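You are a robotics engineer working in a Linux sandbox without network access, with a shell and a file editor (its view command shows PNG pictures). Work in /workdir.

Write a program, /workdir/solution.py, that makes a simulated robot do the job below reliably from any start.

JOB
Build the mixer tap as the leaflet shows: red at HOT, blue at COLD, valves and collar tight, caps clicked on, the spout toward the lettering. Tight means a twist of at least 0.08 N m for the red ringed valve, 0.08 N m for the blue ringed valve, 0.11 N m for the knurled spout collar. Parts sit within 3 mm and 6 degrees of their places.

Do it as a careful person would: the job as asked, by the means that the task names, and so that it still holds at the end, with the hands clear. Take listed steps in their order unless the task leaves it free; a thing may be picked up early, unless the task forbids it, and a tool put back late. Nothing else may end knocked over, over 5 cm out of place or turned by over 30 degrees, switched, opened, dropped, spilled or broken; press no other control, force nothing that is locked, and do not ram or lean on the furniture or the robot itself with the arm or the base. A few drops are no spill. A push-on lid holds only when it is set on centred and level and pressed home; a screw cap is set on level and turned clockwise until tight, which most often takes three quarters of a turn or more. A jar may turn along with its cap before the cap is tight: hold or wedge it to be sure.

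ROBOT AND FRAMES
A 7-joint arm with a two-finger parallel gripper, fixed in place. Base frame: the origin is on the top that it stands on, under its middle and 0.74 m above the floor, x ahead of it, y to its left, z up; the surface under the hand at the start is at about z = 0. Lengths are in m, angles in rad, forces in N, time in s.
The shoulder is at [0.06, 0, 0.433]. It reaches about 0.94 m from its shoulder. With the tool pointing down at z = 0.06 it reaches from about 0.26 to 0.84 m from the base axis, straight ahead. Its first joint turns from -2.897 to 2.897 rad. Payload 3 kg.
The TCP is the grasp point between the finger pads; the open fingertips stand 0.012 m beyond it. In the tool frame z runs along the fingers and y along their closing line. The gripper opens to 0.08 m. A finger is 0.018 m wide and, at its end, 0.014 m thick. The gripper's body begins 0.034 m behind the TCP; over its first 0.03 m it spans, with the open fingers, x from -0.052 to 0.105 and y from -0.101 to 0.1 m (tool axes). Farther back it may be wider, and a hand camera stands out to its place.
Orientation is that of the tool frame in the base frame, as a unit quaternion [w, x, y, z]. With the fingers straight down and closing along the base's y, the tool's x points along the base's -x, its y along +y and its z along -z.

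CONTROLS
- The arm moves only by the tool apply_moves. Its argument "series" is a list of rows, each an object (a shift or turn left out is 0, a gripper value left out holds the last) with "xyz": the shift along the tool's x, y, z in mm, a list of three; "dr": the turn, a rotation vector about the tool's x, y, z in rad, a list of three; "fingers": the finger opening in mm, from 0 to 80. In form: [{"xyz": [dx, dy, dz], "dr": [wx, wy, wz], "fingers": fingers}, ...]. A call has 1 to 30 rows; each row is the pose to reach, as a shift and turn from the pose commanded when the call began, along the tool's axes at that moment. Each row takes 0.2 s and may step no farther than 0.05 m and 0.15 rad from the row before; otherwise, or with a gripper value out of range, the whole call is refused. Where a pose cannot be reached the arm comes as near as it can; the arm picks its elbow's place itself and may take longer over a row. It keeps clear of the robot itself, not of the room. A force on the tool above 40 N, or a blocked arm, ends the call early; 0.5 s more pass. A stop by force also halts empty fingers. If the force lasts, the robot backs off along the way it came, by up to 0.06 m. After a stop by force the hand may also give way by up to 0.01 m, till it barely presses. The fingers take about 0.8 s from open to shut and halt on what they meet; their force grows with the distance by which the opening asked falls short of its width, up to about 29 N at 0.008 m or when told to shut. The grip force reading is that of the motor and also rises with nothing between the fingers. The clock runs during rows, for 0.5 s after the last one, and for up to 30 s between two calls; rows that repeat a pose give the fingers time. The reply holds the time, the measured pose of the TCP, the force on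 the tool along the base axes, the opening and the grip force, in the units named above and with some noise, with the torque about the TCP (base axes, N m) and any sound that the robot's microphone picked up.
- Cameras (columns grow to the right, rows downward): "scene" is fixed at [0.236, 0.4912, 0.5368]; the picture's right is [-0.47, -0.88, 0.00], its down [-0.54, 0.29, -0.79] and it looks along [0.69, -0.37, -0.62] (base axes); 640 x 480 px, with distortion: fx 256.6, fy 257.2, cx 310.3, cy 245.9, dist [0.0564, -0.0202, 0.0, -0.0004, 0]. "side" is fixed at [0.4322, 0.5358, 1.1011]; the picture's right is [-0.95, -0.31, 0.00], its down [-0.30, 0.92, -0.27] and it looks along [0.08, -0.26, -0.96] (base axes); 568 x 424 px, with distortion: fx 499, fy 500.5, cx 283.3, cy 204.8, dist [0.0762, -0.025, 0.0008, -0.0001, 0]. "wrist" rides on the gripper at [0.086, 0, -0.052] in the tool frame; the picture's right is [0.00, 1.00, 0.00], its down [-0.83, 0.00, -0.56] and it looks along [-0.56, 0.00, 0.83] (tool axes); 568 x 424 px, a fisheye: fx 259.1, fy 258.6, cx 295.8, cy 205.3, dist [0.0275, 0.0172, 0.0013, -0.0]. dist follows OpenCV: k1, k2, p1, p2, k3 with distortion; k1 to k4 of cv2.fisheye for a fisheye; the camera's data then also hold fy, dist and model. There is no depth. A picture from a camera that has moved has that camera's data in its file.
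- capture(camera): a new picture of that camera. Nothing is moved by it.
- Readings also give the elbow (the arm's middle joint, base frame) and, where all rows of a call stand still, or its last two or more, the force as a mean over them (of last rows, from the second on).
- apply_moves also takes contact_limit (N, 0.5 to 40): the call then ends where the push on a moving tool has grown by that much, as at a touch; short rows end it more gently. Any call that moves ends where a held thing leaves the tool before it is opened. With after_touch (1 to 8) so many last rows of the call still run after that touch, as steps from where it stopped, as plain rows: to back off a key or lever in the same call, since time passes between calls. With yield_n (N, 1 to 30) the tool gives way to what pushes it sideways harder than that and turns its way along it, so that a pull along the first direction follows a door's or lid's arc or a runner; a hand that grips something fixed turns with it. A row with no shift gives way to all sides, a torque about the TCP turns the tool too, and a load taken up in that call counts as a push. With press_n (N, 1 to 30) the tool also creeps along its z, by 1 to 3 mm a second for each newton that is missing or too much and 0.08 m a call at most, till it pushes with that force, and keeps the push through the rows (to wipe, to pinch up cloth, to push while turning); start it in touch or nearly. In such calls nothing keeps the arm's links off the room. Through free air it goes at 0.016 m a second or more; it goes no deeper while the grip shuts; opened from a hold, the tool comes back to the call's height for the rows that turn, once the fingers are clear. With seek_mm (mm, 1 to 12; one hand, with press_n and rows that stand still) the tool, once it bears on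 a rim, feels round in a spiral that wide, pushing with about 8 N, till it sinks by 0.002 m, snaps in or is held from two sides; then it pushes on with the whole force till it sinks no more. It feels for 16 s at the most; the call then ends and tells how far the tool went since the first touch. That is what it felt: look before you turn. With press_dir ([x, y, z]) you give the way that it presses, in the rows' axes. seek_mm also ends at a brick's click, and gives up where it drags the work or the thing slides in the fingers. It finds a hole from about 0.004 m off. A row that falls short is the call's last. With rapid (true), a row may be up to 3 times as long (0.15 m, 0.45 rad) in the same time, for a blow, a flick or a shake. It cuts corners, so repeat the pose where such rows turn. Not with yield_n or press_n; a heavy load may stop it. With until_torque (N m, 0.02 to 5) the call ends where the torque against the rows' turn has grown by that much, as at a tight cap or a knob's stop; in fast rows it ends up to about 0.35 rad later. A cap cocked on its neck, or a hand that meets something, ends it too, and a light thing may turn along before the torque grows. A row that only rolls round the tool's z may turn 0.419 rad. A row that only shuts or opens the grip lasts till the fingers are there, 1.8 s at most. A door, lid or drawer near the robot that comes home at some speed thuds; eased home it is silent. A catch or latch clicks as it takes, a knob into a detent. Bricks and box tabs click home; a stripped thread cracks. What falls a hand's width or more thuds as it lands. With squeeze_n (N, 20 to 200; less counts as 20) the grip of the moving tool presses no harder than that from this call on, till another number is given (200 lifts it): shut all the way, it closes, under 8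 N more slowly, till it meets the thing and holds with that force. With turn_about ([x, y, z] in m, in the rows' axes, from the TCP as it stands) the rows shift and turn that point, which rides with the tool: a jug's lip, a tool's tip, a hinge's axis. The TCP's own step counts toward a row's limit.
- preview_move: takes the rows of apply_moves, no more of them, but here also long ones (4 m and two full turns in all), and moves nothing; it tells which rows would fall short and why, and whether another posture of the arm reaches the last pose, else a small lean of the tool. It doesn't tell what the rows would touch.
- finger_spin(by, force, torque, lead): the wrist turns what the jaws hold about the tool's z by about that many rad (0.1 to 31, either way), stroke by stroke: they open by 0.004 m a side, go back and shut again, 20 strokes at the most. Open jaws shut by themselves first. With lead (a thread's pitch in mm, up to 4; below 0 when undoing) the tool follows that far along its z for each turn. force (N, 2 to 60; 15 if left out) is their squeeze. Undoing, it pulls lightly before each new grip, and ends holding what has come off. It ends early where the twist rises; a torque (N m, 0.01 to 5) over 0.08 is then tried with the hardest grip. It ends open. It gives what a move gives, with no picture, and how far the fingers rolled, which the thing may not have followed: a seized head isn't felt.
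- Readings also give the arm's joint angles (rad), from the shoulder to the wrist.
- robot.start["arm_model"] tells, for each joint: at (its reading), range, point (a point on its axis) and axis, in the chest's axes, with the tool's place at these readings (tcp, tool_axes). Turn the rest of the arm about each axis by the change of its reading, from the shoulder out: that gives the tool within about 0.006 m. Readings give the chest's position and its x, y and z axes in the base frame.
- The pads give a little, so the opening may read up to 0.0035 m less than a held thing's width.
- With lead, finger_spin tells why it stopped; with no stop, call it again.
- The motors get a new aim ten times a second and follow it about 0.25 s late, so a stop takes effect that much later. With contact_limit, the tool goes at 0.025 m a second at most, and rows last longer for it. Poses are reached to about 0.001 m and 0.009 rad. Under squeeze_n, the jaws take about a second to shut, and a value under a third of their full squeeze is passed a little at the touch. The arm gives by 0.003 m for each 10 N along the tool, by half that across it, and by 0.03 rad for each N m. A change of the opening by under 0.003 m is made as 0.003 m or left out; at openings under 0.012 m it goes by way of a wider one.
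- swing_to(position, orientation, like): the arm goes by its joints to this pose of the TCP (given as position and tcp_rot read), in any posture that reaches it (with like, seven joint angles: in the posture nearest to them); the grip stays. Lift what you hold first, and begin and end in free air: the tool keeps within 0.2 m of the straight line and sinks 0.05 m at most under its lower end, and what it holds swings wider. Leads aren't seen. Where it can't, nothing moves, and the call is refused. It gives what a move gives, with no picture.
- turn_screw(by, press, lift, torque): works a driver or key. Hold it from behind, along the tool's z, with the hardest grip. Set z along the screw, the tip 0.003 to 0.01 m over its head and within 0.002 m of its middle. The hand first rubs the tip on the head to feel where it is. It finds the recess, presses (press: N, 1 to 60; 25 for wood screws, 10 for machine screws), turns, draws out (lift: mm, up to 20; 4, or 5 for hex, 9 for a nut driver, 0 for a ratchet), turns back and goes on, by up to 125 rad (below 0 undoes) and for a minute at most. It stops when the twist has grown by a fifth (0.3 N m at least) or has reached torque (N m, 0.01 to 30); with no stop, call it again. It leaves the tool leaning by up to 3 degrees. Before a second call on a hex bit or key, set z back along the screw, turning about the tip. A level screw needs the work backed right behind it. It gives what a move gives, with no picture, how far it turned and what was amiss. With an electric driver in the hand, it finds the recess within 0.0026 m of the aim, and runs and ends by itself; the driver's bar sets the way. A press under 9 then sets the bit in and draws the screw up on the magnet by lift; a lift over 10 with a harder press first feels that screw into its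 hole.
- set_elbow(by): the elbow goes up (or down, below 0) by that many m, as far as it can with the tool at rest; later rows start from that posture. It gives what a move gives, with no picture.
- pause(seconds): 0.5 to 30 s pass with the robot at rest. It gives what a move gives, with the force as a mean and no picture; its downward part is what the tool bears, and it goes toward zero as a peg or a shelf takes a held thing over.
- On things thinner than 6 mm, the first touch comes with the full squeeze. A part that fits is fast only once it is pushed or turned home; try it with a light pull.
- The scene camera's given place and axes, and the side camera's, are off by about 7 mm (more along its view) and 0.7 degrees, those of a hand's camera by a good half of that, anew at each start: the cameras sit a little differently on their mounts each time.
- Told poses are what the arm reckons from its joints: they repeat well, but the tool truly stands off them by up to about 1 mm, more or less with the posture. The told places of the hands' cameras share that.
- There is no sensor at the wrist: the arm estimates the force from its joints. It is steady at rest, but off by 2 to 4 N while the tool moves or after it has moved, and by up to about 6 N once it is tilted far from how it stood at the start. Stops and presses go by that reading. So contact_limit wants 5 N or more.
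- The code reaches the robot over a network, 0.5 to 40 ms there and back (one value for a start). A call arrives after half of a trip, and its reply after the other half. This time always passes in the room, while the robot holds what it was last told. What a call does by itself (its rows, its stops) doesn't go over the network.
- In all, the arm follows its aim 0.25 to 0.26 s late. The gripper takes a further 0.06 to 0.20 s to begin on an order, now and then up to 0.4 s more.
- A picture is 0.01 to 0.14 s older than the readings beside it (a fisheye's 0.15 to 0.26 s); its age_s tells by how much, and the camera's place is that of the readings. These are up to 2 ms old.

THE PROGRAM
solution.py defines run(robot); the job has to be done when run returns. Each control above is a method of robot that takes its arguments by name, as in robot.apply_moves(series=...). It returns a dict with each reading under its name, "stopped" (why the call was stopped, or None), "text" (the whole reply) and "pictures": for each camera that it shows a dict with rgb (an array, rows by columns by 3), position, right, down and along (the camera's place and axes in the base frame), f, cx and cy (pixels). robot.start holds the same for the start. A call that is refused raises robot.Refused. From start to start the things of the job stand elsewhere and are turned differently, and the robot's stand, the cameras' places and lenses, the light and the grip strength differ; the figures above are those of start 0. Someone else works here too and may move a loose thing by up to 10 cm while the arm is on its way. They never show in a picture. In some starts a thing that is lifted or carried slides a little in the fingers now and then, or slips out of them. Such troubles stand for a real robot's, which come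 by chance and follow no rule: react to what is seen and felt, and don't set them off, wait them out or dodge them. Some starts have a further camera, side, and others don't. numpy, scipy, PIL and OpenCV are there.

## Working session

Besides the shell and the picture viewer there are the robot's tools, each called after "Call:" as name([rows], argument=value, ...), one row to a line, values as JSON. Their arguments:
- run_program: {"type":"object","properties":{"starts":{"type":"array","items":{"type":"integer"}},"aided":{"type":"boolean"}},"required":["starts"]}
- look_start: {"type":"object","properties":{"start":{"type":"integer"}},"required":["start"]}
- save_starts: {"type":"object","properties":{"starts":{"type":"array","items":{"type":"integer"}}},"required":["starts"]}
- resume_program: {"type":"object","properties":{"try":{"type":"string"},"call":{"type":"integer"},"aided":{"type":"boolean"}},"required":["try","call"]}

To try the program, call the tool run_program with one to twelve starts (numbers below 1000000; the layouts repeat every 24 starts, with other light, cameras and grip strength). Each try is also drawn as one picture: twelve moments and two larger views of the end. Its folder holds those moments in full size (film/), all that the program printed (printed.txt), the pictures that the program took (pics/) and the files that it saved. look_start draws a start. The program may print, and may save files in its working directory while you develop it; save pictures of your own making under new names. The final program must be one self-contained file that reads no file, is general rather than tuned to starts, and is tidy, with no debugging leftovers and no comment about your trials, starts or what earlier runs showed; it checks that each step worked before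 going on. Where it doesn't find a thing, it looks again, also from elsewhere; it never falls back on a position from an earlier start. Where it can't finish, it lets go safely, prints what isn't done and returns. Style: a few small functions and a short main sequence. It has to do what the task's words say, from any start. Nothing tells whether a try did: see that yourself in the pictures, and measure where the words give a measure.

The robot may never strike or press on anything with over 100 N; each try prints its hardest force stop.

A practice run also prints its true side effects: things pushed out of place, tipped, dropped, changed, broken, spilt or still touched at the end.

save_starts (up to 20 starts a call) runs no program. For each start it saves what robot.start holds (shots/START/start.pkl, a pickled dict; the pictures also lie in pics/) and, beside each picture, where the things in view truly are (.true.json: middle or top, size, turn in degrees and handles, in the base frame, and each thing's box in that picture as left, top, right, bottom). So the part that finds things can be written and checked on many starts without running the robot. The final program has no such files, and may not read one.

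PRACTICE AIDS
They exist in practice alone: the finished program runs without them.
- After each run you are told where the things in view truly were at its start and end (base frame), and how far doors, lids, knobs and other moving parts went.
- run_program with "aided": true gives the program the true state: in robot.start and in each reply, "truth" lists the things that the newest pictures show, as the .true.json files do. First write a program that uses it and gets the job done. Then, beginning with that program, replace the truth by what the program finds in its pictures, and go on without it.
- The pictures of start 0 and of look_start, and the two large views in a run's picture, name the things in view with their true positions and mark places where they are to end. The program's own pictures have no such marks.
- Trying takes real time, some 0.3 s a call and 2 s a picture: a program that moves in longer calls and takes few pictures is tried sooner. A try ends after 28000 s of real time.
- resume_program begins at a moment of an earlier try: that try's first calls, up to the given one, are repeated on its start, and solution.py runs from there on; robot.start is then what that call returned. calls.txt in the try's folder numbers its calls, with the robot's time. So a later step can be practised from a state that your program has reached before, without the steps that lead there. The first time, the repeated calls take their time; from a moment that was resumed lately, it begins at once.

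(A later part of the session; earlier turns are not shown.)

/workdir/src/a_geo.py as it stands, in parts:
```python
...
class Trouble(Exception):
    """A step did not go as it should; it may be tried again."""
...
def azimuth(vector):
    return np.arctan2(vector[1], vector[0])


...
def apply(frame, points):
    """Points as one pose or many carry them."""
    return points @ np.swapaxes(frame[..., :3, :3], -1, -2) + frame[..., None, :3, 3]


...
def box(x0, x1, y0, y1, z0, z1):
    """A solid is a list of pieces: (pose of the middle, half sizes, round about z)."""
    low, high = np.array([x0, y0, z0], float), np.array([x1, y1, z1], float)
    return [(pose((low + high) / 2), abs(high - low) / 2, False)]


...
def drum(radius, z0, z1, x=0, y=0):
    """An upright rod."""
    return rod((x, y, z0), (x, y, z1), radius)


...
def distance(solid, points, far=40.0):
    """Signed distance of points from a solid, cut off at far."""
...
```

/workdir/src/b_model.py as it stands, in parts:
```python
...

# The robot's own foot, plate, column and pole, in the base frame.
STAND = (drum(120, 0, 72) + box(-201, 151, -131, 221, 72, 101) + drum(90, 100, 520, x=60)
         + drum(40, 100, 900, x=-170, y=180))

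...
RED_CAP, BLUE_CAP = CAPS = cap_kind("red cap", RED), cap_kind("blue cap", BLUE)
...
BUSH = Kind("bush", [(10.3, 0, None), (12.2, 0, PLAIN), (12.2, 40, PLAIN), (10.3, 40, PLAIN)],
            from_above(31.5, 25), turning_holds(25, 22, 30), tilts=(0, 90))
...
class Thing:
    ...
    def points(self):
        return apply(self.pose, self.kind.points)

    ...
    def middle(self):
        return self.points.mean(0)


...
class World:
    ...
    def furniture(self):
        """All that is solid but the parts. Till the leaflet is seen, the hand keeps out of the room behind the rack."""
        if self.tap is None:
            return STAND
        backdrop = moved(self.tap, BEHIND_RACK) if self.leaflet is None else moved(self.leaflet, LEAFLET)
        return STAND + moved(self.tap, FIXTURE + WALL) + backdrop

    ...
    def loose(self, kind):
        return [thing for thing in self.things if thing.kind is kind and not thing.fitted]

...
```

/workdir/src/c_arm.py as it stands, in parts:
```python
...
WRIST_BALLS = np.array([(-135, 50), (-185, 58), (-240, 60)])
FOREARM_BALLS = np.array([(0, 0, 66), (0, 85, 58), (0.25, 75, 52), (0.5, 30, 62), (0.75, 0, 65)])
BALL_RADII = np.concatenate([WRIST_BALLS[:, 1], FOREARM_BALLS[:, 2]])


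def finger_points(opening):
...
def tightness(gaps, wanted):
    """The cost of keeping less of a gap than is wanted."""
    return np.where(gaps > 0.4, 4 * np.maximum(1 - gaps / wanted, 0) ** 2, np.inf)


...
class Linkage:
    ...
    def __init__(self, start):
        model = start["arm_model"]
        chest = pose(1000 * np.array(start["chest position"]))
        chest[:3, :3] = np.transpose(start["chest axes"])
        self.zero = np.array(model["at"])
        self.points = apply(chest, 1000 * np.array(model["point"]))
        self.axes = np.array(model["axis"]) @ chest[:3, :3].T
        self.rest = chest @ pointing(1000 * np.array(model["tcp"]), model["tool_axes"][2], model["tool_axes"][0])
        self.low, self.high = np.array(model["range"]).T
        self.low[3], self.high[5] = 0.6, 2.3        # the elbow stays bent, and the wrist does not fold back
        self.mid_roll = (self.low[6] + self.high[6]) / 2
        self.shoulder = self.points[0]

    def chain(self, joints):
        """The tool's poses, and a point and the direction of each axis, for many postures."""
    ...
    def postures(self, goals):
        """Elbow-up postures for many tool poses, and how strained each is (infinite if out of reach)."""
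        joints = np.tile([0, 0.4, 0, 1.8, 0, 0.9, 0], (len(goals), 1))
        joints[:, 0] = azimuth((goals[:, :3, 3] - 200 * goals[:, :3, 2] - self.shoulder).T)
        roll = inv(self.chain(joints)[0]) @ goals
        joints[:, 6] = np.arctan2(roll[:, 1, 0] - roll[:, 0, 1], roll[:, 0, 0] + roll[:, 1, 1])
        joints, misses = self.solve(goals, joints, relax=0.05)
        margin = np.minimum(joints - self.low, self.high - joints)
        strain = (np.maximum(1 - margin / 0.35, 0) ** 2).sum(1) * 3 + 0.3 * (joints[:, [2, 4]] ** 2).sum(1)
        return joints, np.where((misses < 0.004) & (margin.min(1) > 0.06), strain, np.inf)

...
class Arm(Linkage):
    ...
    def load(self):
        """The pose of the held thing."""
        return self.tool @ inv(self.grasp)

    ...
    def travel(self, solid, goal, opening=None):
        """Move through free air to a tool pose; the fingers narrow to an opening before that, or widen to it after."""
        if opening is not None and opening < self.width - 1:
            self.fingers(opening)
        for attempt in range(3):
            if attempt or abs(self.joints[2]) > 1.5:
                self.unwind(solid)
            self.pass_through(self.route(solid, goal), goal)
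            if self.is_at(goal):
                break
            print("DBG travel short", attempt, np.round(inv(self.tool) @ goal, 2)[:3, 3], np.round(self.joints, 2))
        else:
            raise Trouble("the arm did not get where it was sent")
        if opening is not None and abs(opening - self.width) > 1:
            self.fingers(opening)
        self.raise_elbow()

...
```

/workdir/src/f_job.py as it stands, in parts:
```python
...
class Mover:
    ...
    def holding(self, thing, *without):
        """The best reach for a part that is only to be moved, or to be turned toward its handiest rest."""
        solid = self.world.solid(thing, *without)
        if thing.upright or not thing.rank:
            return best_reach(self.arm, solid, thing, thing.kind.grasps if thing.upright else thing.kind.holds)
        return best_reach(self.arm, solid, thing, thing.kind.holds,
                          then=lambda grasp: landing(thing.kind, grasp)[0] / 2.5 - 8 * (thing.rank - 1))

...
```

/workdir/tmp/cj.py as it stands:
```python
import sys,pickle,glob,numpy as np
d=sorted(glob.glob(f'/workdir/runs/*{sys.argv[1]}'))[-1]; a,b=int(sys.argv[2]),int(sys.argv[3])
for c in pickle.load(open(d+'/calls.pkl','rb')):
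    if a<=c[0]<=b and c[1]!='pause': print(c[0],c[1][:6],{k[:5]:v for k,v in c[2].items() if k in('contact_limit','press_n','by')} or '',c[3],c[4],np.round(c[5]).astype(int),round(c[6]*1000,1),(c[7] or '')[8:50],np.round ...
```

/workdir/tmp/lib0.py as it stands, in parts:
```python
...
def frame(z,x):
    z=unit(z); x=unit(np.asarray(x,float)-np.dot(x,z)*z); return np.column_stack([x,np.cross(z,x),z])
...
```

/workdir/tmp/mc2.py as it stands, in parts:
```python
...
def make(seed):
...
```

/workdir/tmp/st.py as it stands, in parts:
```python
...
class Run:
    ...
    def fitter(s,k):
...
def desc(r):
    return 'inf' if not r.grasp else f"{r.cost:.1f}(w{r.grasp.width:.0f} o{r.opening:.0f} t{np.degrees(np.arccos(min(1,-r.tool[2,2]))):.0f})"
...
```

Call:
run_program(starts=[153,154,155,157,158,159,160,161,163,164,165,166], aided=true)

```text
start 153: the program ran to its end; ended at 974 s after 514 calls; force stops 0; side effects: none; picture: runs/057_start153/film.png
truly, at the start (base frame, m): valve shroud middle [0.813, 0.085, 0.012], turned -178.0 degrees; cross handle middle [0.432, 0.345, 0.009], turned -116.0 degrees; valve shroud middle [0.462, 0.208, 0.012], turned -86.0 degrees; cross handle middle [0.345, 0.051, 0.009], turned 52.0 degrees; spout bush middle [0.631, 0.313, 0.02], turned -161.0 degrees; swan neck spout middle [0.522, -0.121, 0.106], turned -45.0 degrees; red ringed valve middle [0.755, 0.035, 0.011], turned -74.0 degrees; red handle cap middle [0.756, 0.241, 0.007], turned 173.0 degrees; blue ringed valve middle [0.691, -0.032, 0.011], turned 109.0 degrees; blue handle cap middle [0.405, 0.006, 0.007], turned -71.0 degrees; knurled spout collar middle [0.43, -0.076, 0.014], turned 36.0 degrees
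truly, at the end (base frame, m): valve shroud middle [0.644, 0.191, 0.086], turned -148.0 degrees; cross handle middle [0.644, 0.191, 0.107], turned -136.0 degrees; valve shroud middle [0.517, 0.064, 0.086], turned -86.0 degrees; cross handle middle [0.517, 0.064, 0.107], turned 44.0 degrees; spout bush middle [0.58, 0.127, 0.071], turned 165.0 degrees; swan neck spout middle [0.537, 0.171, 0.163], turned -136.0 degrees; red ringed valve middle [0.643, 0.191, 0.089], turned -150.0 degrees; red handle cap middle [0.643, 0.191, 0.123], turned 144.0 degrees; blue ringed valve middle [0.516, 0.064, 0.089], turned 30.0 degrees; blue handle cap middle [0.516, 0.064, 0.123], turned -73.0 degrees; knurled spout collar middle [0.58, 0.127, 0.082], turned 96.0 degrees
Trying again: the fingers did not get round the red valve
The tap is built. | cpu 117

start 154: the program ran to its end; ended at 921 s after 477 calls; force stops 0; side effects: none; picture: runs/057_start154/film.png
truly, at the start (base frame, m): valve shroud middle [0.241, 0.072, 0.012], turned 129.0 degrees; cross handle middle [0.359, 0.125, 0.009], turned -63.0 degrees; valve shroud middle [0.833, 0.002, 0.012], turned 47.0 degrees; cross handle middle [0.646, -0.019, 0.009], turned -143.0 degrees; spout bush middle [0.503, -0.015, 0.02], turned 148.0 degrees; swan neck spout middle [0.816, 0.255, 0.106], turned 90.0 degrees; red ringed valve middle [0.615, 0.307, 0.011], turned 55.0 degrees; red handle cap middle [0.29, 0.213, 0.007], turned 149.0 degrees; blue ringed valve middle [0.63, 0.255, 0.051], turned 0.0 degrees; blue handle cap middle [0.851, 0.147, 0.007], turned -161.0 degrees; knurled spout collar middle [0.857, 0.2, 0.014], turned -7.0 degrees
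truly, at the end (base frame, m): valve shroud middle [0.51, 0.12, 0.086], turned 129.0 degrees; cross handle middle [0.51, 0.12, 0.107], turned -90.0 degrees; valve shroud middle [0.691, 0.12, 0.086], turned 121.0 degrees; cross handle middle [0.69, 0.12, 0.107], turned -90.0 degrees; spout bush middle [0.6, 0.12, 0.071], turned 163.0 degrees; swan neck spout middle [0.6, 0.06, 0.163], turned 0.0 degrees; red ringed valve middle [0.51, 0.12, 0.089], turned 0.0 degrees; red handle cap middle [0.51, 0.12, 0.123], turned 134.0 degrees; blue ringed valve middle [0.69, 0.12, 0.089], turned -13.0 degrees; blue handle cap middle [0.69, 0.12, 0.123], turned 154.0 degrees; knurled spout collar middle [0.6, 0.12, 0.082], turned -25.0 degrees
The tap is built. | cpu 88

start 155: the program ran to its end; ended at 918 s after 471 calls; force stops 0; side effects: none; picture: runs/057_start155/film.png
truly, at the start (base frame, m): valve shroud middle [0.16, 0.534, 0.012], turned 166.0 degrees; cross handle middle [0.343, 0.631, 0.009], turned 57.0 degrees; valve shroud middle [0.163, 0.376, 0.012], turned -138.0 degrees; cross handle middle [0.186, 0.102, 0.009], turned 134.0 degrees; spout bush middle [0.276, 0.749, 0.02], turned 54.0 degrees; swan neck spout middle [0.455, 0.084, 0.106], turned 0.0 degrees; red ringed valve middle [0.507, 0.331, 0.011], turned -150.0 degrees; red handle cap middle [0.303, 0.531, 0.007], turned 13.0 degrees; blue ringed valve middle [0.501, 0.292, 0.011], turned -159.0 degrees; blue handle cap middle [0.3, 0.069, 0.007], turned -29.0 degrees; knurled spout collar middle [0.245, -0.033, 0.014], turned 137.0 degrees; leaflet middle [0.66, 0.441, 0.133], turned -86.0 degrees
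truly, at the end (base frame, m): valve shroud middle [0.32, 0.39, 0.086], turned 121.0 degrees; cross handle middle [0.321, 0.39, 0.107], turned 1.0 degrees; valve shroud middle [0.32, 0.21, 0.086], turned 162.0 degrees; cross handle middle [0.32, 0.21, 0.107], turned 180.0 degrees; spout bush middle [0.32, 0.3, 0.071], turned -80.0 degrees; swan neck spout middle [0.26, 0.3, 0.163], turned -90.0 degrees; red ringed valve middle [0.32, 0.39, 0.089], turned 0.0 degrees; red handle cap middle [0.32, 0.39, 0.123], turned -17.0 degrees; blue ringed valve middle [0.32, 0.21, 0.089], turned 165.0 degrees; blue handle cap middle [0.32, 0.21, 0.123], turned -29.0 degrees; knurled spout collar middle [0.32, 0.3, 0.082], turned -148.0 degrees
The tap is built. | cpu 91

start 157: the program ran to its end; ended at 948 s after 485 calls; force stops 1, the hardest at 40 N; side effects: none; picture: runs/057_start157/film.png
truly, at the start (base frame, m): valve shroud middle [0.424, 0.313, 0.012], turned -42.0 degrees; cross handle middle [0.712, 0.217, 0.009], turned 8.0 degrees; valve shroud middle [0.361, 0.14, 0.012], turned 141.0 degrees; cross handle middle [0.261, 0.073, 0.009], turned -9.0 degrees; spout bush middle [0.628, 0.293, 0.02], turned 74.0 degrees; swan neck spout middle [0.452, -0.192, 0.106], turned -45.0 degrees; red ringed valve middle [0.657, -0.083, 0.011], turned -149.0 degrees; red handle cap middle [0.698, 0.042, 0.007], turned -179.0 degrees; blue ringed valve middle [0.602, -0.122, 0.011], turned 111.0 degrees; blue handle cap middle [0.38, -0.154, 0.007], turned -165.0 degrees; knurled spout collar middle [0.278, -0.139, 0.014], turned 61.0 degrees
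truly, at the end (base frame, m): valve shroud middle [0.573, 0.12, 0.086], turned -88.0 degrees; cross handle middle [0.573, 0.12, 0.107], turned -45.0 degrees; valve shroud middle [0.445, -0.006, 0.086], turned 146.0 degrees; cross handle middle [0.446, -0.007, 0.107], turned -46.0 degrees; spout bush middle [0.509, 0.056, 0.071], turned 45.0 degrees; swan neck spout middle [0.466, 0.1, 0.162], turned -136.0 degrees; red ringed valve middle [0.573, 0.12, 0.089], turned -31.0 degrees; red handle cap middle [0.573, 0.12, 0.123], turned 180.0 degrees; blue ringed valve middle [0.445, -0.007, 0.089], turned -105.0 degrees; blue handle cap middle [0.445, -0.007, 0.123], turned 179.0 degrees; knurled spout collar middle [0.509, 0.057, 0.082], turned 98.0 degrees
The tap is built. | cpu 103

start 158: the program ran to its end; ended at 1112 s after 591 calls; force stops 0; side effects: none; picture: runs/057_start158/film.png
truly, at the start (base frame, m): valve shroud middle [0.323, 0.242, 0.012], turned 112.0 degrees; cross handle middle [0.084, 0.324, 0.009], turned 13.0 degrees; valve shroud middle [0.44, 0.314, 0.012], turned -21.0 degrees; cross handle middle [0.537, 0.676, 0.009], turned -151.0 degrees; spout bush middle [0.411, 0.375, 0.02], turned -160.0 degrees; swan neck spout middle [0.397, 0.687, 0.106], turned 135.0 degrees; red ringed valve middle [0.246, 0.468, 0.011], turned 129.0 degrees; red handle cap middle [0.254, 0.222, 0.007], turned 161.0 degrees; blue ringed valve middle [0.285, 0.639, 0.011], turned 128.0 degrees; blue handle cap middle [0.474, 0.622, 0.007], turned 160.0 degrees; knurled spout collar middle [0.649, 0.497, 0.014], turned -38.0 degrees
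truly, at the end (base frame, m): valve shroud middle [0.276, 0.375, 0.086], turned 142.0 degrees; cross handle middle [0.276, 0.374, 0.107], turned -46.0 degrees; valve shroud middle [0.403, 0.502, 0.086], turned -21.0 degrees; cross handle middle [0.403, 0.502, 0.107], turned -45.0 degrees; spout bush middle [0.339, 0.439, 0.07], turned -143.0 degrees; swan neck spout middle [0.381, 0.394, 0.163], turned 44.0 degrees; red ringed valve middle [0.276, 0.375, 0.089], turned -30.0 degrees; red handle cap middle [0.276, 0.375, 0.123], turned 176.0 degrees; blue ringed valve middle [0.403, 0.502, 0.089], turned -105.0 degrees; blue handle cap middle [0.403, 0.502, 0.123], turned -157.0 degrees; knurled spout collar middle [0.34, 0.438, 0.082], turned -3.0 degrees
Trying again: the red valve slipped out of the fingers
Trying again: the handle slipped out of the fingers
Trying again: the handle is not where it was
The tap is built. | cpu 134

start 159: the program ran to its end; ended at 910 s after 469 calls; force stops 0; side effects: none; picture: runs/057_start159/film.png
truly, at the start (base frame, m): valve shroud middle [0.748, 0.239, 0.012], turned -135.0 degrees; cross handle middle [0.487, 0.427, 0.009], turned -123.0 degrees; valve shroud middle [0.252, 0.224, 0.012], turned 168.0 degrees; cross handle middle [0.346, 0.324, 0.009], turned 153.0 degrees; spout bush middle [0.748, 0.315, 0.02], turned -79.0 degrees; swan neck spout middle [0.487, -0.015, 0.106], turned -45.0 degrees; red ringed valve middle [0.679, 0.116, 0.011], turned -37.0 degrees; red handle cap middle [0.811, 0.361, 0.007], turned 22.0 degrees; blue ringed valve middle [0.619, 0.117, 0.051], turned -135.0 degrees; blue handle cap middle [0.349, 0.092, 0.007], turned 36.0 degrees; knurled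 spout collar middle [0.349, 0.021, 0.014], turned -140.0 degrees
truly, at the end (base frame, m): valve shroud middle [0.608, 0.297, 0.086], turned -150.0 degrees; cross handle middle [0.608, 0.297, 0.107], turned -134.0 degrees; valve shroud middle [0.481, 0.169, 0.086], turned 133.0 degrees; cross handle middle [0.481, 0.17, 0.107], turned 135.0 degrees; spout bush middle [0.545, 0.233, 0.07], turned -36.0 degrees; swan neck spout middle [0.501, 0.276, 0.163], turned -135.0 degrees; red ringed valve middle [0.608, 0.297, 0.089], turned 15.0 degrees; red handle cap middle [0.608, 0.297, 0.123], turned 21.0 degrees; blue ringed valve middle [0.481, 0.17, 0.089], turned -150.0 degrees; blue handle cap middle [0.481, 0.17, 0.123], turned 36.0 degrees; knurled spout collar middle [0.544, 0.233, 0.082], turned -109.0 degrees
Trying again: the shroud is not where it was
The tap is built. | cpu 108

start 160: the program ran to its end; ended at 954 s after 504 calls; force stops 0; side effects: none; picture: runs/057_start160/film.png
truly, at the start (base frame, m): valve shroud middle [0.223, 0.404, 0.012], turned -21.0 degrees; cross handle middle [0.179, 0.239, 0.009], turned 44.0 degrees; valve shroud middle [0.667, 0.052, 0.012], turned 69.0 degrees; cross handle middle [0.451, 0.113, 0.009], turned 42.0 degrees; spout bush middle [0.313, 0.173, 0.02], turned -40.0 degrees; swan neck spout middle [0.666, 0.405, 0.106], turned 90.0 degrees; red ringed valve middle [0.409, 0.45, 0.011], turned -105.0 degrees; red handle cap middle [0.234, 0.346, 0.007], turned -77.0 degrees; blue ringed valve middle [0.501, 0.486, 0.011], turned -52.0 degrees; blue handle cap middle [0.691, 0.34, 0.007], turned -37.0 degrees; knurled spout collar middle [0.843, 0.251, 0.014], turned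 88.0 degrees; leaflet middle [0.275, 0.602, 0.133], turned 3.0 degrees
truly, at the end (base frame, m): valve shroud middle [0.36, 0.27, 0.086], turned -60.0 degrees; cross handle middle [0.54, 0.27, 0.107], turned 2.0 degrees; valve shroud middle [0.54, 0.27, 0.086], turned 99.0 degrees; cross handle middle [0.36, 0.27, 0.107], turned 91.0 degrees; spout bush middle [0.45, 0.27, 0.071], turned -76.0 degrees; swan neck spout middle [0.448, 0.21, 0.163], turned -1.0 degrees; red ringed valve middle [0.36, 0.27, 0.089], turned -15.0 degrees; red handle cap middle [0.36, 0.27, 0.123], turned -102.0 degrees; blue ringed valve middle [0.54, 0.27, 0.089], turned -125.0 degrees; blue handle cap middle [0.54, 0.27, 0.123], turned -82.0 degrees; knurled spout collar middle [0.45, 0.27, 0.082], turned 29.0 degrees
Trying again: the red cap is not where it was
The tap is built. | cpu 108

start 161: the program ran to its end; ended at 1282 s after 680 calls; force stops 0; side effects: none; picture: runs/057_start161/film.png
truly, at the start (base frame, m): valve shroud middle [0.254, 0.256, 0.012], turned 134.0 degrees; cross handle middle [0.36, 0.143, 0.009], turned 103.0 degrees; valve shroud middle [0.582, 0.126, 0.012], turned 143.0 degrees; cross handle middle [0.501, 0.156, 0.009], turned -72.0 degrees; spout bush middle [0.123, 0.39, 0.02], turned -53.0 degrees; swan neck spout middle [0.716, 0.455, 0.106], turned 90.0 degrees; red ringed valve middle [0.46, 0.455, 0.051], turned 0.0 degrees; red handle cap middle [0.21, 0.4, 0.007], turned -170.0 degrees; blue ringed valve middle [0.536, 0.552, 0.011], turned -176.0 degrees; blue handle cap middle [0.736, 0.299, 0.007], turned 54.0 degrees; knurled spout collar middle [0.815, 0.148, 0.014], turned -175.0 degrees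; leaflet middle [0.295, 0.626, 0.133], turned 11.0 degrees
truly, at the end (base frame, m): valve shroud middle [0.411, 0.32, 0.086], turned 135.0 degrees; cross handle middle [0.41, 0.32, 0.107], turned 89.0 degrees; valve shroud middle [0.59, 0.32, 0.086], turned 143.0 degrees; cross handle middle [0.59, 0.32, 0.107], turned -90.0 degrees; spout bush middle [0.5, 0.32, 0.07], turned 37.0 degrees; swan neck spout middle [0.5, 0.259, 0.163], turned 1.0 degrees; red ringed valve middle [0.41, 0.32, 0.089], turned 47.0 degrees; red handle cap middle [0.41, 0.32, 0.123], turned 147.0 degrees; blue ringed valve middle [0.59, 0.32, 0.089], turned -177.0 degrees; blue handle cap middle [0.59, 0.32, 0.123], turned 40.0 degrees; knurled spout collar middle [0.5, 0.32, 0.082], turned -115.0 degrees
Trying again: the arm did not get where it was sent
Trying again: the arm did not get where it was sent
Trying again: the arm did not get where it was sent
The tap is built. | cpu 134

start 163: the program ran to its end; ended at 1131 s after 602 calls; force stops 0; side effects: none; picture: runs/057_start163/film.png
truly, at the start (base frame, m): valve shroud middle [0.43, 0.733, 0.012], turned -120.0 degrees; cross handle middle [0.242, 0.672, 0.009], turned -32.0 degrees; valve shroud middle [0.185, 0.388, 0.012], turned 127.0 degrees; cross handle middle [0.227, 0.078, 0.009], turned -3.0 degrees; spout bush middle [0.171, 0.536, 0.02], turned -33.0 degrees; swan neck spout middle [0.455, 0.184, 0.106], turned 0.0 degrees; red ringed valve middle [0.406, 0.4, 0.011], turned 3.0 degrees; red handle cap middle [0.397, 0.673, 0.007], turned -137.0 degrees; blue ringed valve middle [0.503, 0.31, 0.011], turned 162.0 degrees; blue handle cap middle [0.285, 0.156, 0.007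], turned 8.0 degrees; knurled spout collar middle [0.363, -0.048, 0.014], turned 107.0 degrees
truly, at the end (base frame, m): valve shroud middle [0.32, 0.49, 0.086], turned 105.0 degrees; cross handle middle [0.32, 0.49, 0.107], turned 0.0 degrees; valve shroud middle [0.321, 0.31, 0.086], turned 83.0 degrees; cross handle middle [0.32, 0.31, 0.107], turned 2.0 degrees; spout bush middle [0.32, 0.4, 0.07], turned 12.0 degrees; swan neck spout middle [0.26, 0.4, 0.163], turned -90.0 degrees; red ringed valve middle [0.32, 0.49, 0.089], turned 31.0 degrees; red handle cap middle [0.32, 0.49, 0.123], turned 178.0 degrees; blue ringed valve middle [0.32, 0.31, 0.089], turned 34.0 degrees; blue handle cap middle [0.32, 0.31, 0.123], turned 23.0 degrees; knurled spout collar middle [0.32, 0.4, 0.082], turned 150.0 degrees
Trying again: the blue valve slipped out of the fingers
The tap is built. | cpu 172

start 164: the program ran to its end; ended at 881 s after 474 calls; force stops 0; side effects: none; picture: runs/057_start164/film.png
truly, at the start (base frame, m): valve shroud middle [0.15, 0.422, 0.012], turned -51.0 degrees; cross handle middle [0.25, 0.144, 0.009], turned 133.0 degrees; valve shroud middle [0.671, 0.15, 0.012], turned -162.0 degrees; cross handle middle [0.447, 0.074, 0.009], turned 72.0 degrees; spout bush middle [0.351, 0.223, 0.02], turned -114.0 degrees; swan neck spout middle [0.616, 0.455, 0.106], turned 90.0 degrees; red ringed valve middle [0.36, 0.404, 0.011], turned 87.0 degrees; red handle cap middle [0.057, 0.35, 0.007], turned 85.0 degrees; blue ringed valve middle [0.426, 0.414, 0.011], turned -92.0 degrees; blue handle cap middle [0.652, 0.308, 0.007], turned -159.0 degrees; knurled spout collar middle [0.74, 0.291, 0.014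], turned 98.0 degrees; leaflet middle [0.385, 0.614, 0.133], turned -6.0 degrees
truly, at the end (base frame, m): valve shroud middle [0.31, 0.319, 0.086], turned -96.0 degrees; cross handle middle [0.31, 0.32, 0.107], turned -178.0 degrees; valve shroud middle [0.49, 0.319, 0.086], turned -151.0 degrees; cross handle middle [0.49, 0.32, 0.107], turned 89.0 degrees; spout bush middle [0.4, 0.321, 0.07], turned -147.0 degrees; swan neck spout middle [0.4, 0.259, 0.163], turned 0.0 degrees; red ringed valve middle [0.31, 0.32, 0.089], turned 25.0 degrees; red handle cap middle [0.31, 0.32, 0.123], turned -17.0 degrees; blue ringed valve middle [0.49, 0.32, 0.089], turned -105.0 degrees; blue handle cap middle [0.49, 0.32, 0.123], turned -129.0 degrees; knurled spout collar middle [0.4, 0.32, 0.082], turned 158.0 degrees; leaflet middle [0.385, 0.614, 0.133], turned -6.0 degrees
The tap is built. | cpu 86

start 165: the program ran to its end; ended at 1082 s after 575 calls; force stops 0; side effects: none; picture: runs/057_start165/film.png
truly, at the start (base frame, m): valve shroud middle [0.831, 0.299, 0.012], turned 106.0 degrees; cross handle middle [0.616, 0.377, 0.009], turned 33.0 degrees; valve shroud middle [0.522, 0.345, 0.012], turned 44.0 degrees; cross handle middle [0.373, -0.151, 0.009], turned -28.0 degrees; spout bush middle [0.786, 0.254, 0.02], turned 79.0 degrees; swan neck spout middle [0.522, -0.05, 0.106], turned -45.0 degrees; red ringed valve middle [0.74, 0.103, 0.011], turned 134.0 degrees; red handle cap middle [0.758, 0.199, 0.007], turned 108.0 degrees; blue ringed valve middle [0.609, 0.107, 0.011], turned 135.0 degrees; blue handle cap middle [0.445, 0.035, 0.007], turned -12.0 degrees; knurled spout collar middle [0.246, 0.215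, 0.014], turned 144.0 degrees
truly, at the end (base frame, m): valve shroud middle [0.644, 0.262, 0.086], turned 135.0 degrees; cross handle middle [0.644, 0.262, 0.107], turned 45.0 degrees; valve shroud middle [0.516, 0.134, 0.086], turned 10.0 degrees; cross handle middle [0.517, 0.135, 0.107], turned 45.0 degrees; spout bush middle [0.58, 0.198, 0.07], turned 155.0 degrees; swan neck spout middle [0.537, 0.24, 0.163], turned -134.0 degrees; red ringed valve middle [0.643, 0.262, 0.089], turned 15.0 degrees; red handle cap middle [0.643, 0.262, 0.123], turned 109.0 degrees; blue ringed valve middle [0.516, 0.134, 0.089], turned -90.0 degrees; blue handle cap middle [0.516, 0.134, 0.123], turned -12.0 degrees; knurled spout collar middle [0.58, 0.198, 0.082], turned 118.0 degrees
Trying again: the shroud slipped out of the fingers
Trying again: the handle slipped out of the fingers
The tap is built. | cpu 139

start 166: the program ran to its end; ended at 919 s after 482 calls; force stops 0; side effects: none; picture: runs/057_start166/film.png
truly, at the start (base frame, m): valve shroud middle [0.654, 0.334, 0.012], turned 117.0 degrees; cross handle middle [0.756, 0.134, 0.009], turned -47.0 degrees; valve shroud middle [0.444, 0.136, 0.012], turned -159.0 degrees; cross handle middle [0.295, -0.012, 0.009], turned 5.0 degrees; spout bush middle [0.52, 0.264, 0.02], turned 157.0 degrees; swan neck spout middle [0.487, -0.156, 0.106], turned -45.0 degrees; red ringed valve middle [0.63, 0.051, 0.011], turned -63.0 degrees; red handle cap middle [0.678, 0.271, 0.007], turned 39.0 degrees; blue ringed valve middle [0.638, -0.068, 0.011], turned 128.0 degrees; blue handle cap middle [0.454, -0.09, 0.007], turned 78.0 degrees; knurled spout collar middle [0.364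, -0.119, 0.014], turned -8.0 degrees
truly, at the end (base frame, m): valve shroud middle [0.608, 0.156, 0.086], turned 133.0 degrees; cross handle middle [0.609, 0.156, 0.107], turned 47.0 degrees; valve shroud middle [0.481, 0.028, 0.086], turned -175.0 degrees; cross handle middle [0.48, 0.028, 0.107], turned 45.0 degrees; spout bush middle [0.545, 0.092, 0.07], turned 142.0 degrees; swan neck spout middle [0.502, 0.135, 0.163], turned -136.0 degrees; red ringed valve middle [0.608, 0.156, 0.089], turned -15.0 degrees; red handle cap middle [0.608, 0.156, 0.123], turned 38.0 degrees; blue ringed valve middle [0.481, 0.028, 0.089], turned -96.0 degrees; blue handle cap middle [0.481, 0.028, 0.123], turned 93.0 degrees; knurled spout collar middle [0.544, 0.092, 0.082], turned 37.0 degrees
The tap is built. | cpu 99
```

```bash
cd /workdir && rm -rf src_bak_057 && cp -r src src_bak_057; grep -n -B12 -A4 "did not get where" runs/057_start161/log.txt | cut -c1-200 | head -120
```

```text
137-[78]DBG hand 0.62 [-0.1 -0.4  0.5] [0.  0.4 0. ]
138-DBG event apply_moves call 400 712.0 thud stopped in row 8: the held thing left the tool; the commanded pose is now the measured one [224. 407. 174.]
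139-Trying again: the bush slipped out of the fingers
140-DBG == bush 715.0
141-[79][80][81][82][83][84][85]DBG new bush [154. 404.  12.] 0.66
142-[86][87]DBG found bush 0.77 [154. 404.  12.] 1
143-DBG plan inf 2.4
144-DBG travel short 0 [ 2.25  9.13 -8.18] [ 2.18  0.72 -0.63  2.57 -0.23  0.04  1.94]
145-DBG unwind [ 2.18  0.72 -0.63  2.57 -0.23  0.04  1.94]
146-DBG travel short 1 [ 29.55  -2.4  -15.31] [ 2.23  0.78 -0.74  2.55 -0.39 -0.01  2.03]
147-DBG unwind [ 2.23  0.78 -0.74  2.55 -0.39 -0.01  2.03]
148-DBG travel short 2 [ 32.23  -1.15 -17.04] [ 2.22  0.79 -0.73  2.55 -0.33 -0.02  1.97]
149:Trying again: the arm did not get where it was sent
150-DBG == bush 803.2
151-[88]DBG elbow 113 60
152-[89]DBG found bush 0.77 [154. 404.  12.] 1
153-DBG plan inf 2.6
154-DBG travel short 0 [ 30.94  -0.57 -16.12] [ 2.22  0.78 -0.74  2.55 -0.42 -0.    2.04]
155-DBG unwind [ 2.22  0.78 -0.74  2.55 -0.42 -0.    2.04]
156-DBG travel short 1 [ 35.48  -0.44 -18.03] [ 2.23  0.79 -0.74  2.56 -0.3  -0.03  1.94]
157-DBG unwind [ 2.23  0.79 -0.74  2.56 -0.3  -0.03  1.94]
158-DBG travel short 2 [ 26.76  -1.62 -13.98] [ 2.22  0.77 -0.74  2.55 -0.43 -0.01  2.06]
159:Trying again: the arm did not get where it was sent
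160-DBG == bush 863.0
161-[90][91][92][93][94][95][96]DBG new bush [154. 404.  12.] 0.68
162-[97][98]DBG found bush 0.77 [154. 404.  12.] 1
163-DBG plan inf 2.4
164-DBG travel short 0 [ 4.97  4.1  -4.37] [ 2.19  0.71 -0.65  2.57 -0.27  0.05  1.92]
165-DBG unwind [ 2.19  0.71 -0.65  2.57 -0.27  0.05  1.92]
166-DBG travel short 1 [ 28.41   0.35 -15.8 ] [ 2.24  0.79 -0.74  2.56 -0.38 -0.01  2.02]
167-DBG unwind [ 2.24  0.79 -0.74  2.56 -0.38 -0.01  2.02]
168-DBG travel short 2 [ 35.06   0.77 -19.03] [ 2.22  0.79 -0.74  2.56 -0.34 -0.02  1.97]
169:Trying again: the arm did not get where it was sent
170-DBG == bush 947.1
171-[99]DBG elbow 108 63
172-[100]DBG found bush 0.78 [154. 404.  12.] 1
173-DBG plan inf 1.2
```

```bash
cd /workdir && grep -n -B10 -A8 "did not get round" runs/057_start153/log.txt | cut -c1-200 | head -40; grep -n -B6 -A6 "passed its limit" runs/057_start157/log.txt | cut -c1-200 | head -40; grep -c "fault" runs/057*/log.txt; grep -h "travel short\|unwind\|refused" runs/057*/log.txt | wc -l;  grep -c "travel short" runs/057*/log.txt runs/056*/log.txt
```

```text
7-DBG new blue cap [404.   6.   8.] 0.69
8-DBG new handle [345.  51.   9.] 0.53
9-DBG new red valve [762.  36.  10.] 0.53
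10-DBG new collar [435. -81.  16.] 0.45
11-DBG new blue valve [683. -35.  10.] 0.34
12-DBG == red valve at HOT 80.8
13-[11]DBG found red valve 0.61 [762.  37.  10.] 0
14-DBG plan inf 4.0
15-[12]DBG refit red valve 0.5 [-0.6 -0.5  0. ]
16-DBG grip red valve 0.0 38.2 cost 4.0 tilt 0 [ 0.2  1.2 -0.2  1.3  0.3  0.7  1.2]
17:Trying again: the fingers did not get round the red valve
18-DBG == blue valve at COLD 100.9
19-[13]DBG gone red valve [762.  36.  10.] 0.0
20-DBG new red valve [762.   6.  10.] 0.63
21-DBG found blue valve 0.63 [683. -34.  10.] 0
22-DBG plan inf 6.3
23-DBG slide plan 4.6
24-[14]DBG refit blue valve 0.51 [-0.2 -0.3  0. ]
25-DBG slid [  0.7 -23.5   0.6] [  0.1 -25.    0. ]
27-DBG height -0.5 0.69
28-DBG == blue valve at COLD 228.1
29-[18]DBG found blue valve 0.63 [ 594. -126.   10.] 0
30-DBG plan inf 8.0
31-DBG slide plan 2.5
32-[19]DBG refit blue valve 0.56 [-0.  -0.6  0. ]
33:DBG event apply_moves call 98 252.7 None stopped in row 5: the force on the tool passed its limit at 40 N (the readings are from af [ 598. -126.   34.]
34-DBG slid [ 4.2 -0.   0.7] [25.2  0.   0. ]
35-[20]DBG gone blue valve [ 619. -127.   10.] 0.0
36-DBG new blue valve [ 598. -130.   10.] 0.55
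37-DBG found blue valve 0.0 [ 619. -127.   10.] 0
38-[21][22]DBG found blue valve 0.62 [ 597. -128.   10.] 0
39-DBG plan inf 4.9
runs/057_start153/log.txt:0
runs/057_start154/log.txt:0
runs/057_start155/log.txt:0
runs/057_start157/log.txt:0
runs/057_start158/log.txt:0
runs/057_start159/log.txt:0
runs/057_start160/log.txt:0
runs/057_start161/log.txt:0
runs/057_start163/log.txt:0
runs/057_start164/log.txt:0
runs/057_start165/log.txt:0
runs/057_start166/log.txt:0
15
runs/057_start153/log.txt:0
runs/057_start154/log.txt:0
runs/057_start155/log.txt:0
runs/057_start157/log.txt:0
runs/057_start158/log.txt:0
runs/057_start159/log.txt:0
runs/057_start160/log.txt:0
runs/057_start161/log.txt:9
runs/057_start163/log.txt:0
runs/057_start164/log.txt:0
runs/057_start165/log.txt:0
runs/057_start166/log.txt:0
runs/056_start142/log.txt:0
runs/056_start143/log.txt:0
runs/056_start144/log.txt:0
runs/056_start145/log.txt:0
runs/056_start146/log.txt:0
runs/056_start147/log.txt:0
runs/056_start148/log.txt:0
runs/056_start149/log.txt:0
runs/056_start150/log.txt:0
runs/056_start151/log.txt:0
runs/056_start152/log.txt:0
runs/056_start156/log.txt:0
```

```bash
cd /workdir/tmp && cat > q2.py <<'EOF'
from st import *
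R=Run('057_start161'); F=R.fitter(87); a=F.arm; w=F.world
print(np.round(a.low,2),np.round(a.high,2), R.log[87]['tag'])
b=w.loose(BUSH)[0]
r=F.holding(b); print(desc(r)); print(np.round(r.tool,2)); print(np.round(r.hover,2))
j,c=a.postures(np.array([r.tool,r.hover])); print(np.round(j,2),c)
print(np.round(a.chain(j)[0][:,:3,3]))
EOF
python3 q2.py; python3 cj.py 057_start161 420 440 | cut -c1-220
```

```text
[-2.86 -1.73 -2.86  0.6  -2.86 -0.58 -3.65] [2.86 1.73 2.86 3.04 2.86 2.3  2.08] ['look', 'look_at', 'inspect', 'find', 'fetch']
2.4(w25 o41 t28)
[[-8.8000e-01 -1.0000e-02  4.7000e-01  1.4917e+02]
 [-1.0000e-02  1.0000e+00  0.0000e+00  4.0401e+02]
 [-4.7000e-01  0.0000e+00 -8.8000e-01  1.7500e+01]
 [ 0.0000e+00  0.0000e+00  0.0000e+00  1.0000e+00]]
[[-8.8000e-01 -1.0000e-02  4.7000e-01  1.4917e+02]
 [-1.0000e-02  1.0000e+00  0.0000e+00  4.0401e+02]
 [-4.7000e-01  0.0000e+00 -8.8000e-01  7.2500e+01]
 [ 0.0000e+00  0.0000e+00  0.0000e+00  1.0000e+00]]
[[ 2.27  0.95 -0.57  2.48  0.12 -0.05  1.74]
 [ 2.37  0.8  -0.69  2.57  0.09  0.02  1.71]] [0.11039091 0.14726914]
[[149. 404.  17.]
 [149. 404.  72.]]
420 apply_  19 [710.1 438.9 215.8] [1 0 2] 80.0  [ 0.4  1.1  0.4  1.  -0.4  1.1 -2.4] pass_through<travel
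423 apply_  16 [445.4 532.3 216.3] [-3  2  1] 80.0  [ 0.6  0.6  0.4  1.8 -0.3  0.8 -1.6] pass_through<travel
426 apply_  18 [129.8 428.6  99.7] [0 0 2] 80.0  [ 1.2  0.5  0.2  2.5 -0.5  0.2 -0.6] pass_through<travel
429 apply_  28 [186.1 391.4 101.6] [-1  1 -2] 80.0  [ 1.5  0.5 -0.1  2.6  0.5  0.1  1.3] pass_through<travel
432 apply_  2 [186.1 391.4 101.4] [-1  0 -2] 41.0  [ 1.5  0.5 -0.1  2.6  0.5  0.1  1.2] fingers<travel<approach
433 apply_  7 [154.  394.6  66.1] [ 2 -1  0] 41.0  [ 2.2  0.7 -0.6  2.6 -0.2  0.   1.9] pass_through<travel
434 apply_  13 [154.  395.1 340.4] [0 0 0] 41.0  [ 2.3 -0.4 -0.8  2.6 -0.8  1.   2. ] pass_through<climb
435 swing_  0 [178.1 497.5 347.3] [-1  2  1] 41.0  [ 1.5  0.  -0.2  2.3  0.   0.8 -0.8] unwind<travel<approach<grip
436 apply_  30 [182.4 406.9  73. ] [ 2 -1  0] 41.0  [ 2.2  0.8 -0.7  2.5 -0.4 -0.   2. ] pass_through<travel
437 apply_  15 [181.4 406.7  73. ] [2 0 1] 41.0  [ 2.2  0.8 -0.7  2.5 -0.4 -0.   2. ] pass_through<climb
438 set_el {'by': 0.2} 0 [181.5 406.7  73. ] [2 0 1] 41.0  [ 2.2  0.8 -0.7  2.5 -0.4 -0.   2. ] climb<unwind<travel
439 apply_  4 [181.4 406.5  72.7] [1 1 0] 41.0  [ 2.2  0.8 -0.7  2.5 -0.5 -0.   1.7] line<climb
440 apply_  12 [180.7 406.3 339.8] [-1  1  0] 41.0  [ 2.3 -0.4 -0.9  2.6 -1.   1.   1.7] pass_through<climb
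```

```bash
cd /workdir/tmp && cat > q3.py <<'EOF'
from st import *
R=Run('057_start161'); F=R.fitter(87); a=F.arm
pole=drum(40,100,900,x=-170,y=180)
def d(j):
    t,p,ax=a.chain(np.array(j)); 
    return p
J=np.array([[2.18,0.72,-0.63,2.57,-0.23,0.04,1.94],[2.23,0.78,-0.74,2.55,-0.39,-0.01,2.03],[2.22,0.79,-0.73,2.55,-0.33,-0.02,1.97],[2.37,0.8,-0.69,2.57,0.09,0.02,1.71],[2.3,-.4,-.8,2.6,-.8,1,2]])
p=d(J); print(np.round(p[:,3])); print(np.round(p[:,4])); print(distance(pole,p[:,3],400)); print(np.round(a.points),np.round(a.axes,2))
# all calls in the recent runs: least elbow-pole distances
out=[]
for f in glob.glob('/workdir/runs/05[0-7]*/calls.pkl'):
    C=pickle.load(open(f,'rb')); J=np.array([c[9] for c in C]); p=d(J)
    e=distance(pole,p[:,3],400); k=e.argmin(); out.append((round(float(e[k])),f.split('/')[-2],np.round(J[k],2),round(J[:,0].max(),2),round(J[:,0].min(),2),round(J[:,5].min(),2)))
for o in sorted(out,key=lambda o:o[0])[:15]: print(o)
print(sorted(o[5] for o in out))
EOF
python3 q3.py
```

```text
[[-48. 240. 627.]
 [-59. 244. 615.]
 [-58. 246. 612.]
 [-98. 226. 608.]
 [151. -13. 747.]]
[[ 95. 321. 270.]
 [119. 326. 274.]
 [120. 324. 270.]
 [ 62. 317. 260.]
 [105. 327. 556.]]
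[ 95.65128   88.22407   90.05448   45.865154 334.49448 ]
[[ 60.  -0. 433.]
 [ 60.  -0. 433.]
 [ 75.  30. 747.]
 [110. 104. 738.]
 [245. 394. 510.]
 [245. 394. 510.]
 [282. 474. 403.]] [[ 0.    0.    1.  ]
 [-0.89  0.45  0.  ]
 [ 0.05  0.1   0.99]
 [-0.91  0.42  0.  ]
 [ 0.28  0.61 -0.74]
 [-0.91  0.42 -0.  ]
 [ 0.    0.   -1.  ]]
(81, '050_start128', array([-0.83, -1.09,  2.1 ,  2.88,  1.73,  1.36, -3.57]), np.float64(1.32), np.float64(-2.0), np.float64(-0.11))
(86, '057_start161', array([ 2.24,  0.79, -0.74,  2.56, -0.38, -0.01,  2.02]), np.float64(2.86), np.float64(-0.5), np.float64(-0.28))
(91, '050_start138', array([ 2.29,  1.2 , -1.16,  2.26,  1.52,  1.02,  2.07]), np.float64(2.29), np.float64(0.16), np.float64(-0.15))
(92, '057_start163', array([ 2.22,  0.78, -0.77,  2.52, -1.21,  0.79,  0.13]), np.float64(2.22), np.float64(-0.13), np.float64(-0.13))
(96, '051_start132', array([ 2.84,  0.53, -1.87,  2.95,  1.13,  0.63, -0.45]), np.float64(2.87), np.float64(-0.91), np.float64(-0.3))
(98, '050_start123', array([-0.37, -1.06, -0.61,  2.69, -0.33,  1.58, -2.2 ]), np.float64(0.56), np.float64(-2.22), np.float64(-0.25))
(100, '056_start147', array([-0.36, -1.06, -0.62,  2.69, -0.34,  1.59, -2.2 ]), np.float64(0.09), np.float64(-1.43), np.float64(-0.21))
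(100, '051_start139', array([ 2.13,  0.76, -0.5 ,  2.22, -0.86,  0.52, -0.59]), np.float64(2.13), np.float64(-0.08), np.float64(-0.13))
(107, '051_start133', array([-0.28, -0.87, -0.16,  2.71, -0.03,  1.52, -2.72]), np.float64(0.81), np.float64(-1.1), np.float64(-0.28))
(108, '057_start157', array([-0.27, -0.89, -0.18,  2.72, -0.03,  1.53, -2.72]), np.float64(0.81), np.float64(-0.96), np.float64(-0.22))
(121, '056_start150', array([-0.08, -0.84,  0.15,  2.7 ,  0.11,  1.54, -3.16]), np.float64(0.97), np.float64(-0.58), np.float64(-0.3))
(129, '051_start186', array([ 1.96,  0.72, -0.28,  2.2 , -0.33,  0.87, -0.38]), np.float64(1.96), np.float64(0.14), np.float64(-0.16))
(144, '050_start126', array([ 0.01, -0.83,  0.07,  2.69,  0.07,  1.53, -3.1 ]), np.float64(1.54), np.float64(-0.94), np.float64(-0.3))
(171, '050_start162', array([ 1.7 ,  0.39, -0.05,  2.69,  0.35,  0.06, -1.06]), np.float64(1.7), np.float64(-0.2), np.float64(-0.3))
(174, '050_start121', array([ 0.52, -0.41,  0.8 ,  2.91,  0.55,  0.6 , -3.52]), np.float64(1.16), np.float64(-0.85), np.float64(-0.33))
[np.float64(-0.57), np.float64(-0.44), np.float64(-0.4), np.float64(-0.38), np.float64(-0.33), np.float64(-0.3), np.float64(-0.3), np.float64(-0.3), np.float64(-0.3), np.float64(-0.3), np.float64(-0.3), np.float64(-0.3), np.float64(-0.29), np.float64(-0.29), np.float64(-0.29), np.float64(-0.28), np.float64(-0.28), np.float64(-0.28), np.float64(-0.28), np.float64(-0.26), np.float64(-0.26), np.float64(-0.25), np.float64(-0.25), np.float64(-0.24), np.float64(-0.24), np.float64(-0.24), np.float64(-0.23), np.float64(-0.22), np.float64(-0.22), np.float64(-0.22), np.float64(-0.22), np.float64(-0.21), np.float64(-0.21), np.float64(-0.21), np.float64(-0.2), np.float64(-0.2), np.float64(-0.19), np.float64(-0.18), np.float64(-0.18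), np.float64(-0.16), np.float64(-0.15), np.float64(-0.15), np.float64(-0.14), np.float64(-0.14), np.float64(-0.14), np.float64(-0.13), np.float64(-0.13), np.float64(-0.11), np.float64(-0.11), np.float64(-0.07), np.float64(-0.07), np.float64(-0.07)]
```

```bash
cd /workdir/tmp && python3 - <<'EOF'
def sub(f,a,b):
    p=f'/workdir/src/{f}.py'; s=open(p).read(); assert s.count(a)==1,(f,a,s.count(a)); open(p,'w').write(s.replace(a,b))
sub('b_model','''# The robot's own foot, plate, column and pole, in the base frame.
STAND = (drum(120, 0, 72) + box(-201, 151, -131, 221, 72, 101) + drum(90, 100, 520, x=60)
         + drum(40, 100, 900, x=-170, y=180))''','''# The robot's own pole, foot, plate and column, in the base frame.
POLE = drum(40, 100, 900, x=-170, y=180)
STAND = POLE + drum(120, 0, 72) + box(-201, 151, -131, 221, 72, 101) + drum(90, 100, 520, x=60)''')
sub('c_arm','''BALL_RADII = np.concatenate([WRIST_BALLS[:, 1], FOREARM_BALLS[:, 2]])
''','''BALL_RADII = np.concatenate([WRIST_BALLS[:, 1], FOREARM_BALLS[:, 2]])
ELBOW_RADIUS = 90
''')
sub('c_arm','''        self.shoulder = self.points[0]
''','''        self.shoulder = self.points[0]
        self.balked = []          # the postures that the arm has failed to take
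''')
sub('c_arm','''        return joints, np.where((misses < 0.004)''','''        strain += tightness(distance(POLE, self.chain(joints)[1][:, 3], 200) - ELBOW_RADIUS, 40)
        strain += sum(8 * (abs(joints - balked).max(1) < 0.4) for balked in self.balked)
        return joints, np.where((misses < 0.004)''')
sub('c_arm','''        else:
            raise Trouble("the arm did not get where it was sent")''','''        else:
            self.balked.append(self.postures(goal[None])[0][0])
            raise Trouble("the arm did not get where it was sent")''')
EOF
python3 q2.py; (timeout 560 python3 mc2.py 10 26 > /tmp/m1.txt 2>&1 &) ; timeout 560 python3 mc2.py 26 42; sleep 5; cat /tmp/m1.txt
```

```text
[-2.86 -1.73 -2.86  0.6  -2.86 -0.58 -3.65] [2.86 1.73 2.86 3.04 2.86 2.3  2.08] ['look', 'look_at', 'inspect', 'find', 'fetch']
8.4(w25 o41 t0)
[[-1.0000e+00 -1.0000e-02 -0.0000e+00  1.4398e+02]
 [-1.0000e-02  1.0000e+00  0.0000e+00  4.0396e+02]
 [ 0.0000e+00  0.0000e+00 -1.0000e+00  1.5200e+01]
 [ 0.0000e+00  0.0000e+00  0.0000e+00  1.0000e+00]]
[[-1.0000e+00 -1.0000e-02 -0.0000e+00  1.4398e+02]
 [-1.0000e-02  1.0000e+00  0.0000e+00  4.0396e+02]
 [ 0.0000e+00  0.0000e+00 -1.0000e+00  7.0200e+01]
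 [ 0.0000e+00  0.0000e+00  0.0000e+00  1.0000e+00]]
[[ 1.37  0.74 -0.    2.49  0.   -0.08  1.36]
 [ 1.37  0.55 -0.    2.57 -0.    0.02  1.36]] [5.65890881e-09 8.18895416e-09]
[[144. 404.  15.]
 [144. 404.  70.]]
26 20 ok 31 grips 12 slides 1 worst 6.1 noview 0 
27 0 ok 40 grips 13 slides 1 worst 7.2 noview 0 
28 15 ok 37 grips 13 slides 1 worst 4.3 noview 0 
29 22 ok 33 grips 12 slides 0 worst 3.0 noview 0 
30 2 ok 37 grips 12 slides 1 worst 4.1 noview 0 
31 13 ok 31 grips 13 slides 0 worst 3.3 noview 0 
32 21 ok 38 grips 13 slides 1 worst 3.6 noview 0 
33 21 FAIL  red cap at HOT 0Trouble('the red cap is nowhere to be seen') 52 grips 9 slides 1 worst 2.8 noview 0 {'there is no room to grip the red cap', 'the red cap is nowhere to be seen'}
34 1 ok 27 grips 13 slides 0 worst 3.7 noview 0 
35 2 ok 32 grips 13 slides 1 worst 6.3 noview 0 
36 9 ok 22 grips 12 slides 0 worst 4.8 noview 0 
37 3 ok 29 grips 13 slides 2 worst 4.0 noview 0 
38 5 ok 17 grips 13 slides 0 worst 4.5 noview 0 
39 23 ok 20 grips 13 slides 1 worst 3.4 noview 0 
40 13 ok 20 grips 13 slides 1 worst 4.8 noview 0 
41 15 ok 14 grips 12 slides 0 worst 2.8 noview 0 
10 18 ok 22 grips 13 slides 0 worst 3.3 noview 0 
11 3 ok 29 grips 13 slides 0 worst 3.6 noview 0 
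12 14 ok 51 grips 12 slides 2 worst 5.4 noview 0 
13 21 ok 28 grips 13 slides 0 worst 3.9 noview 0 
14 3 ok 30 grips 13 slides 0 worst 3.5 noview 0 
15 22 ok 29 grips 13 slides 0 worst 4.0 noview 0 
16 12 ok 33 grips 14 slides 1 worst 4.8 noview 0 
17 17 ok 29 grips 13 slides 0 worst 6.0 noview 0 
18 21 ok 30 grips 12 slides 0 worst 3.9 noview 0 
19 14 ok 29 grips 12 slides 1 worst 7.5 noview 0 
20 21 ok 28 grips 13 slides 1 worst 3.1 noview 0 
21 7 ok 28 grips 13 slides 1 worst 3.6 noview 0 
22 18 ok 27 grips 13 slides 1 worst 3.7 noview 0 
23 0 ok 24 grips 13 slides 0 worst 3.6 noview 0 
24 9 ok 20 grips 13 slides 1 worst 8.0 noview 0 
25 12 ok 22 grips 14 slides 1 worst 5.2 noview 0 
```

```bash
cd /workdir/tmp && cat > q1.py <<'EOF'
from mc2 import *
F,s=make(33); w=F.world
b=w.loose(RED_CAP)[0]; print('base',np.round(b.middle),'r',norm((b.middle-F.arm.shoulder)[:2]),'tap frame',np.round(apply(inv(w.tap),b.middle[None])[0]), 'tap',np.round(w.tap[:2,3]),np.degrees(azimuth(w.tap[:,0])))
print('leaf',np.round((inv(w.tap)@w.leaflet)[:2,3]))
print(distance(STAND,b.points,200).min(), distance(w.furniture(),b.points,200).min())
EOF
python3 q1.py
```

```text
base [830. 337.   8.] r 840.3443290853006 tap frame [-263.   87.    8.] tap [582. 212.] -135.0
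leaf [-146.  231.]
200.0 94.39016
```

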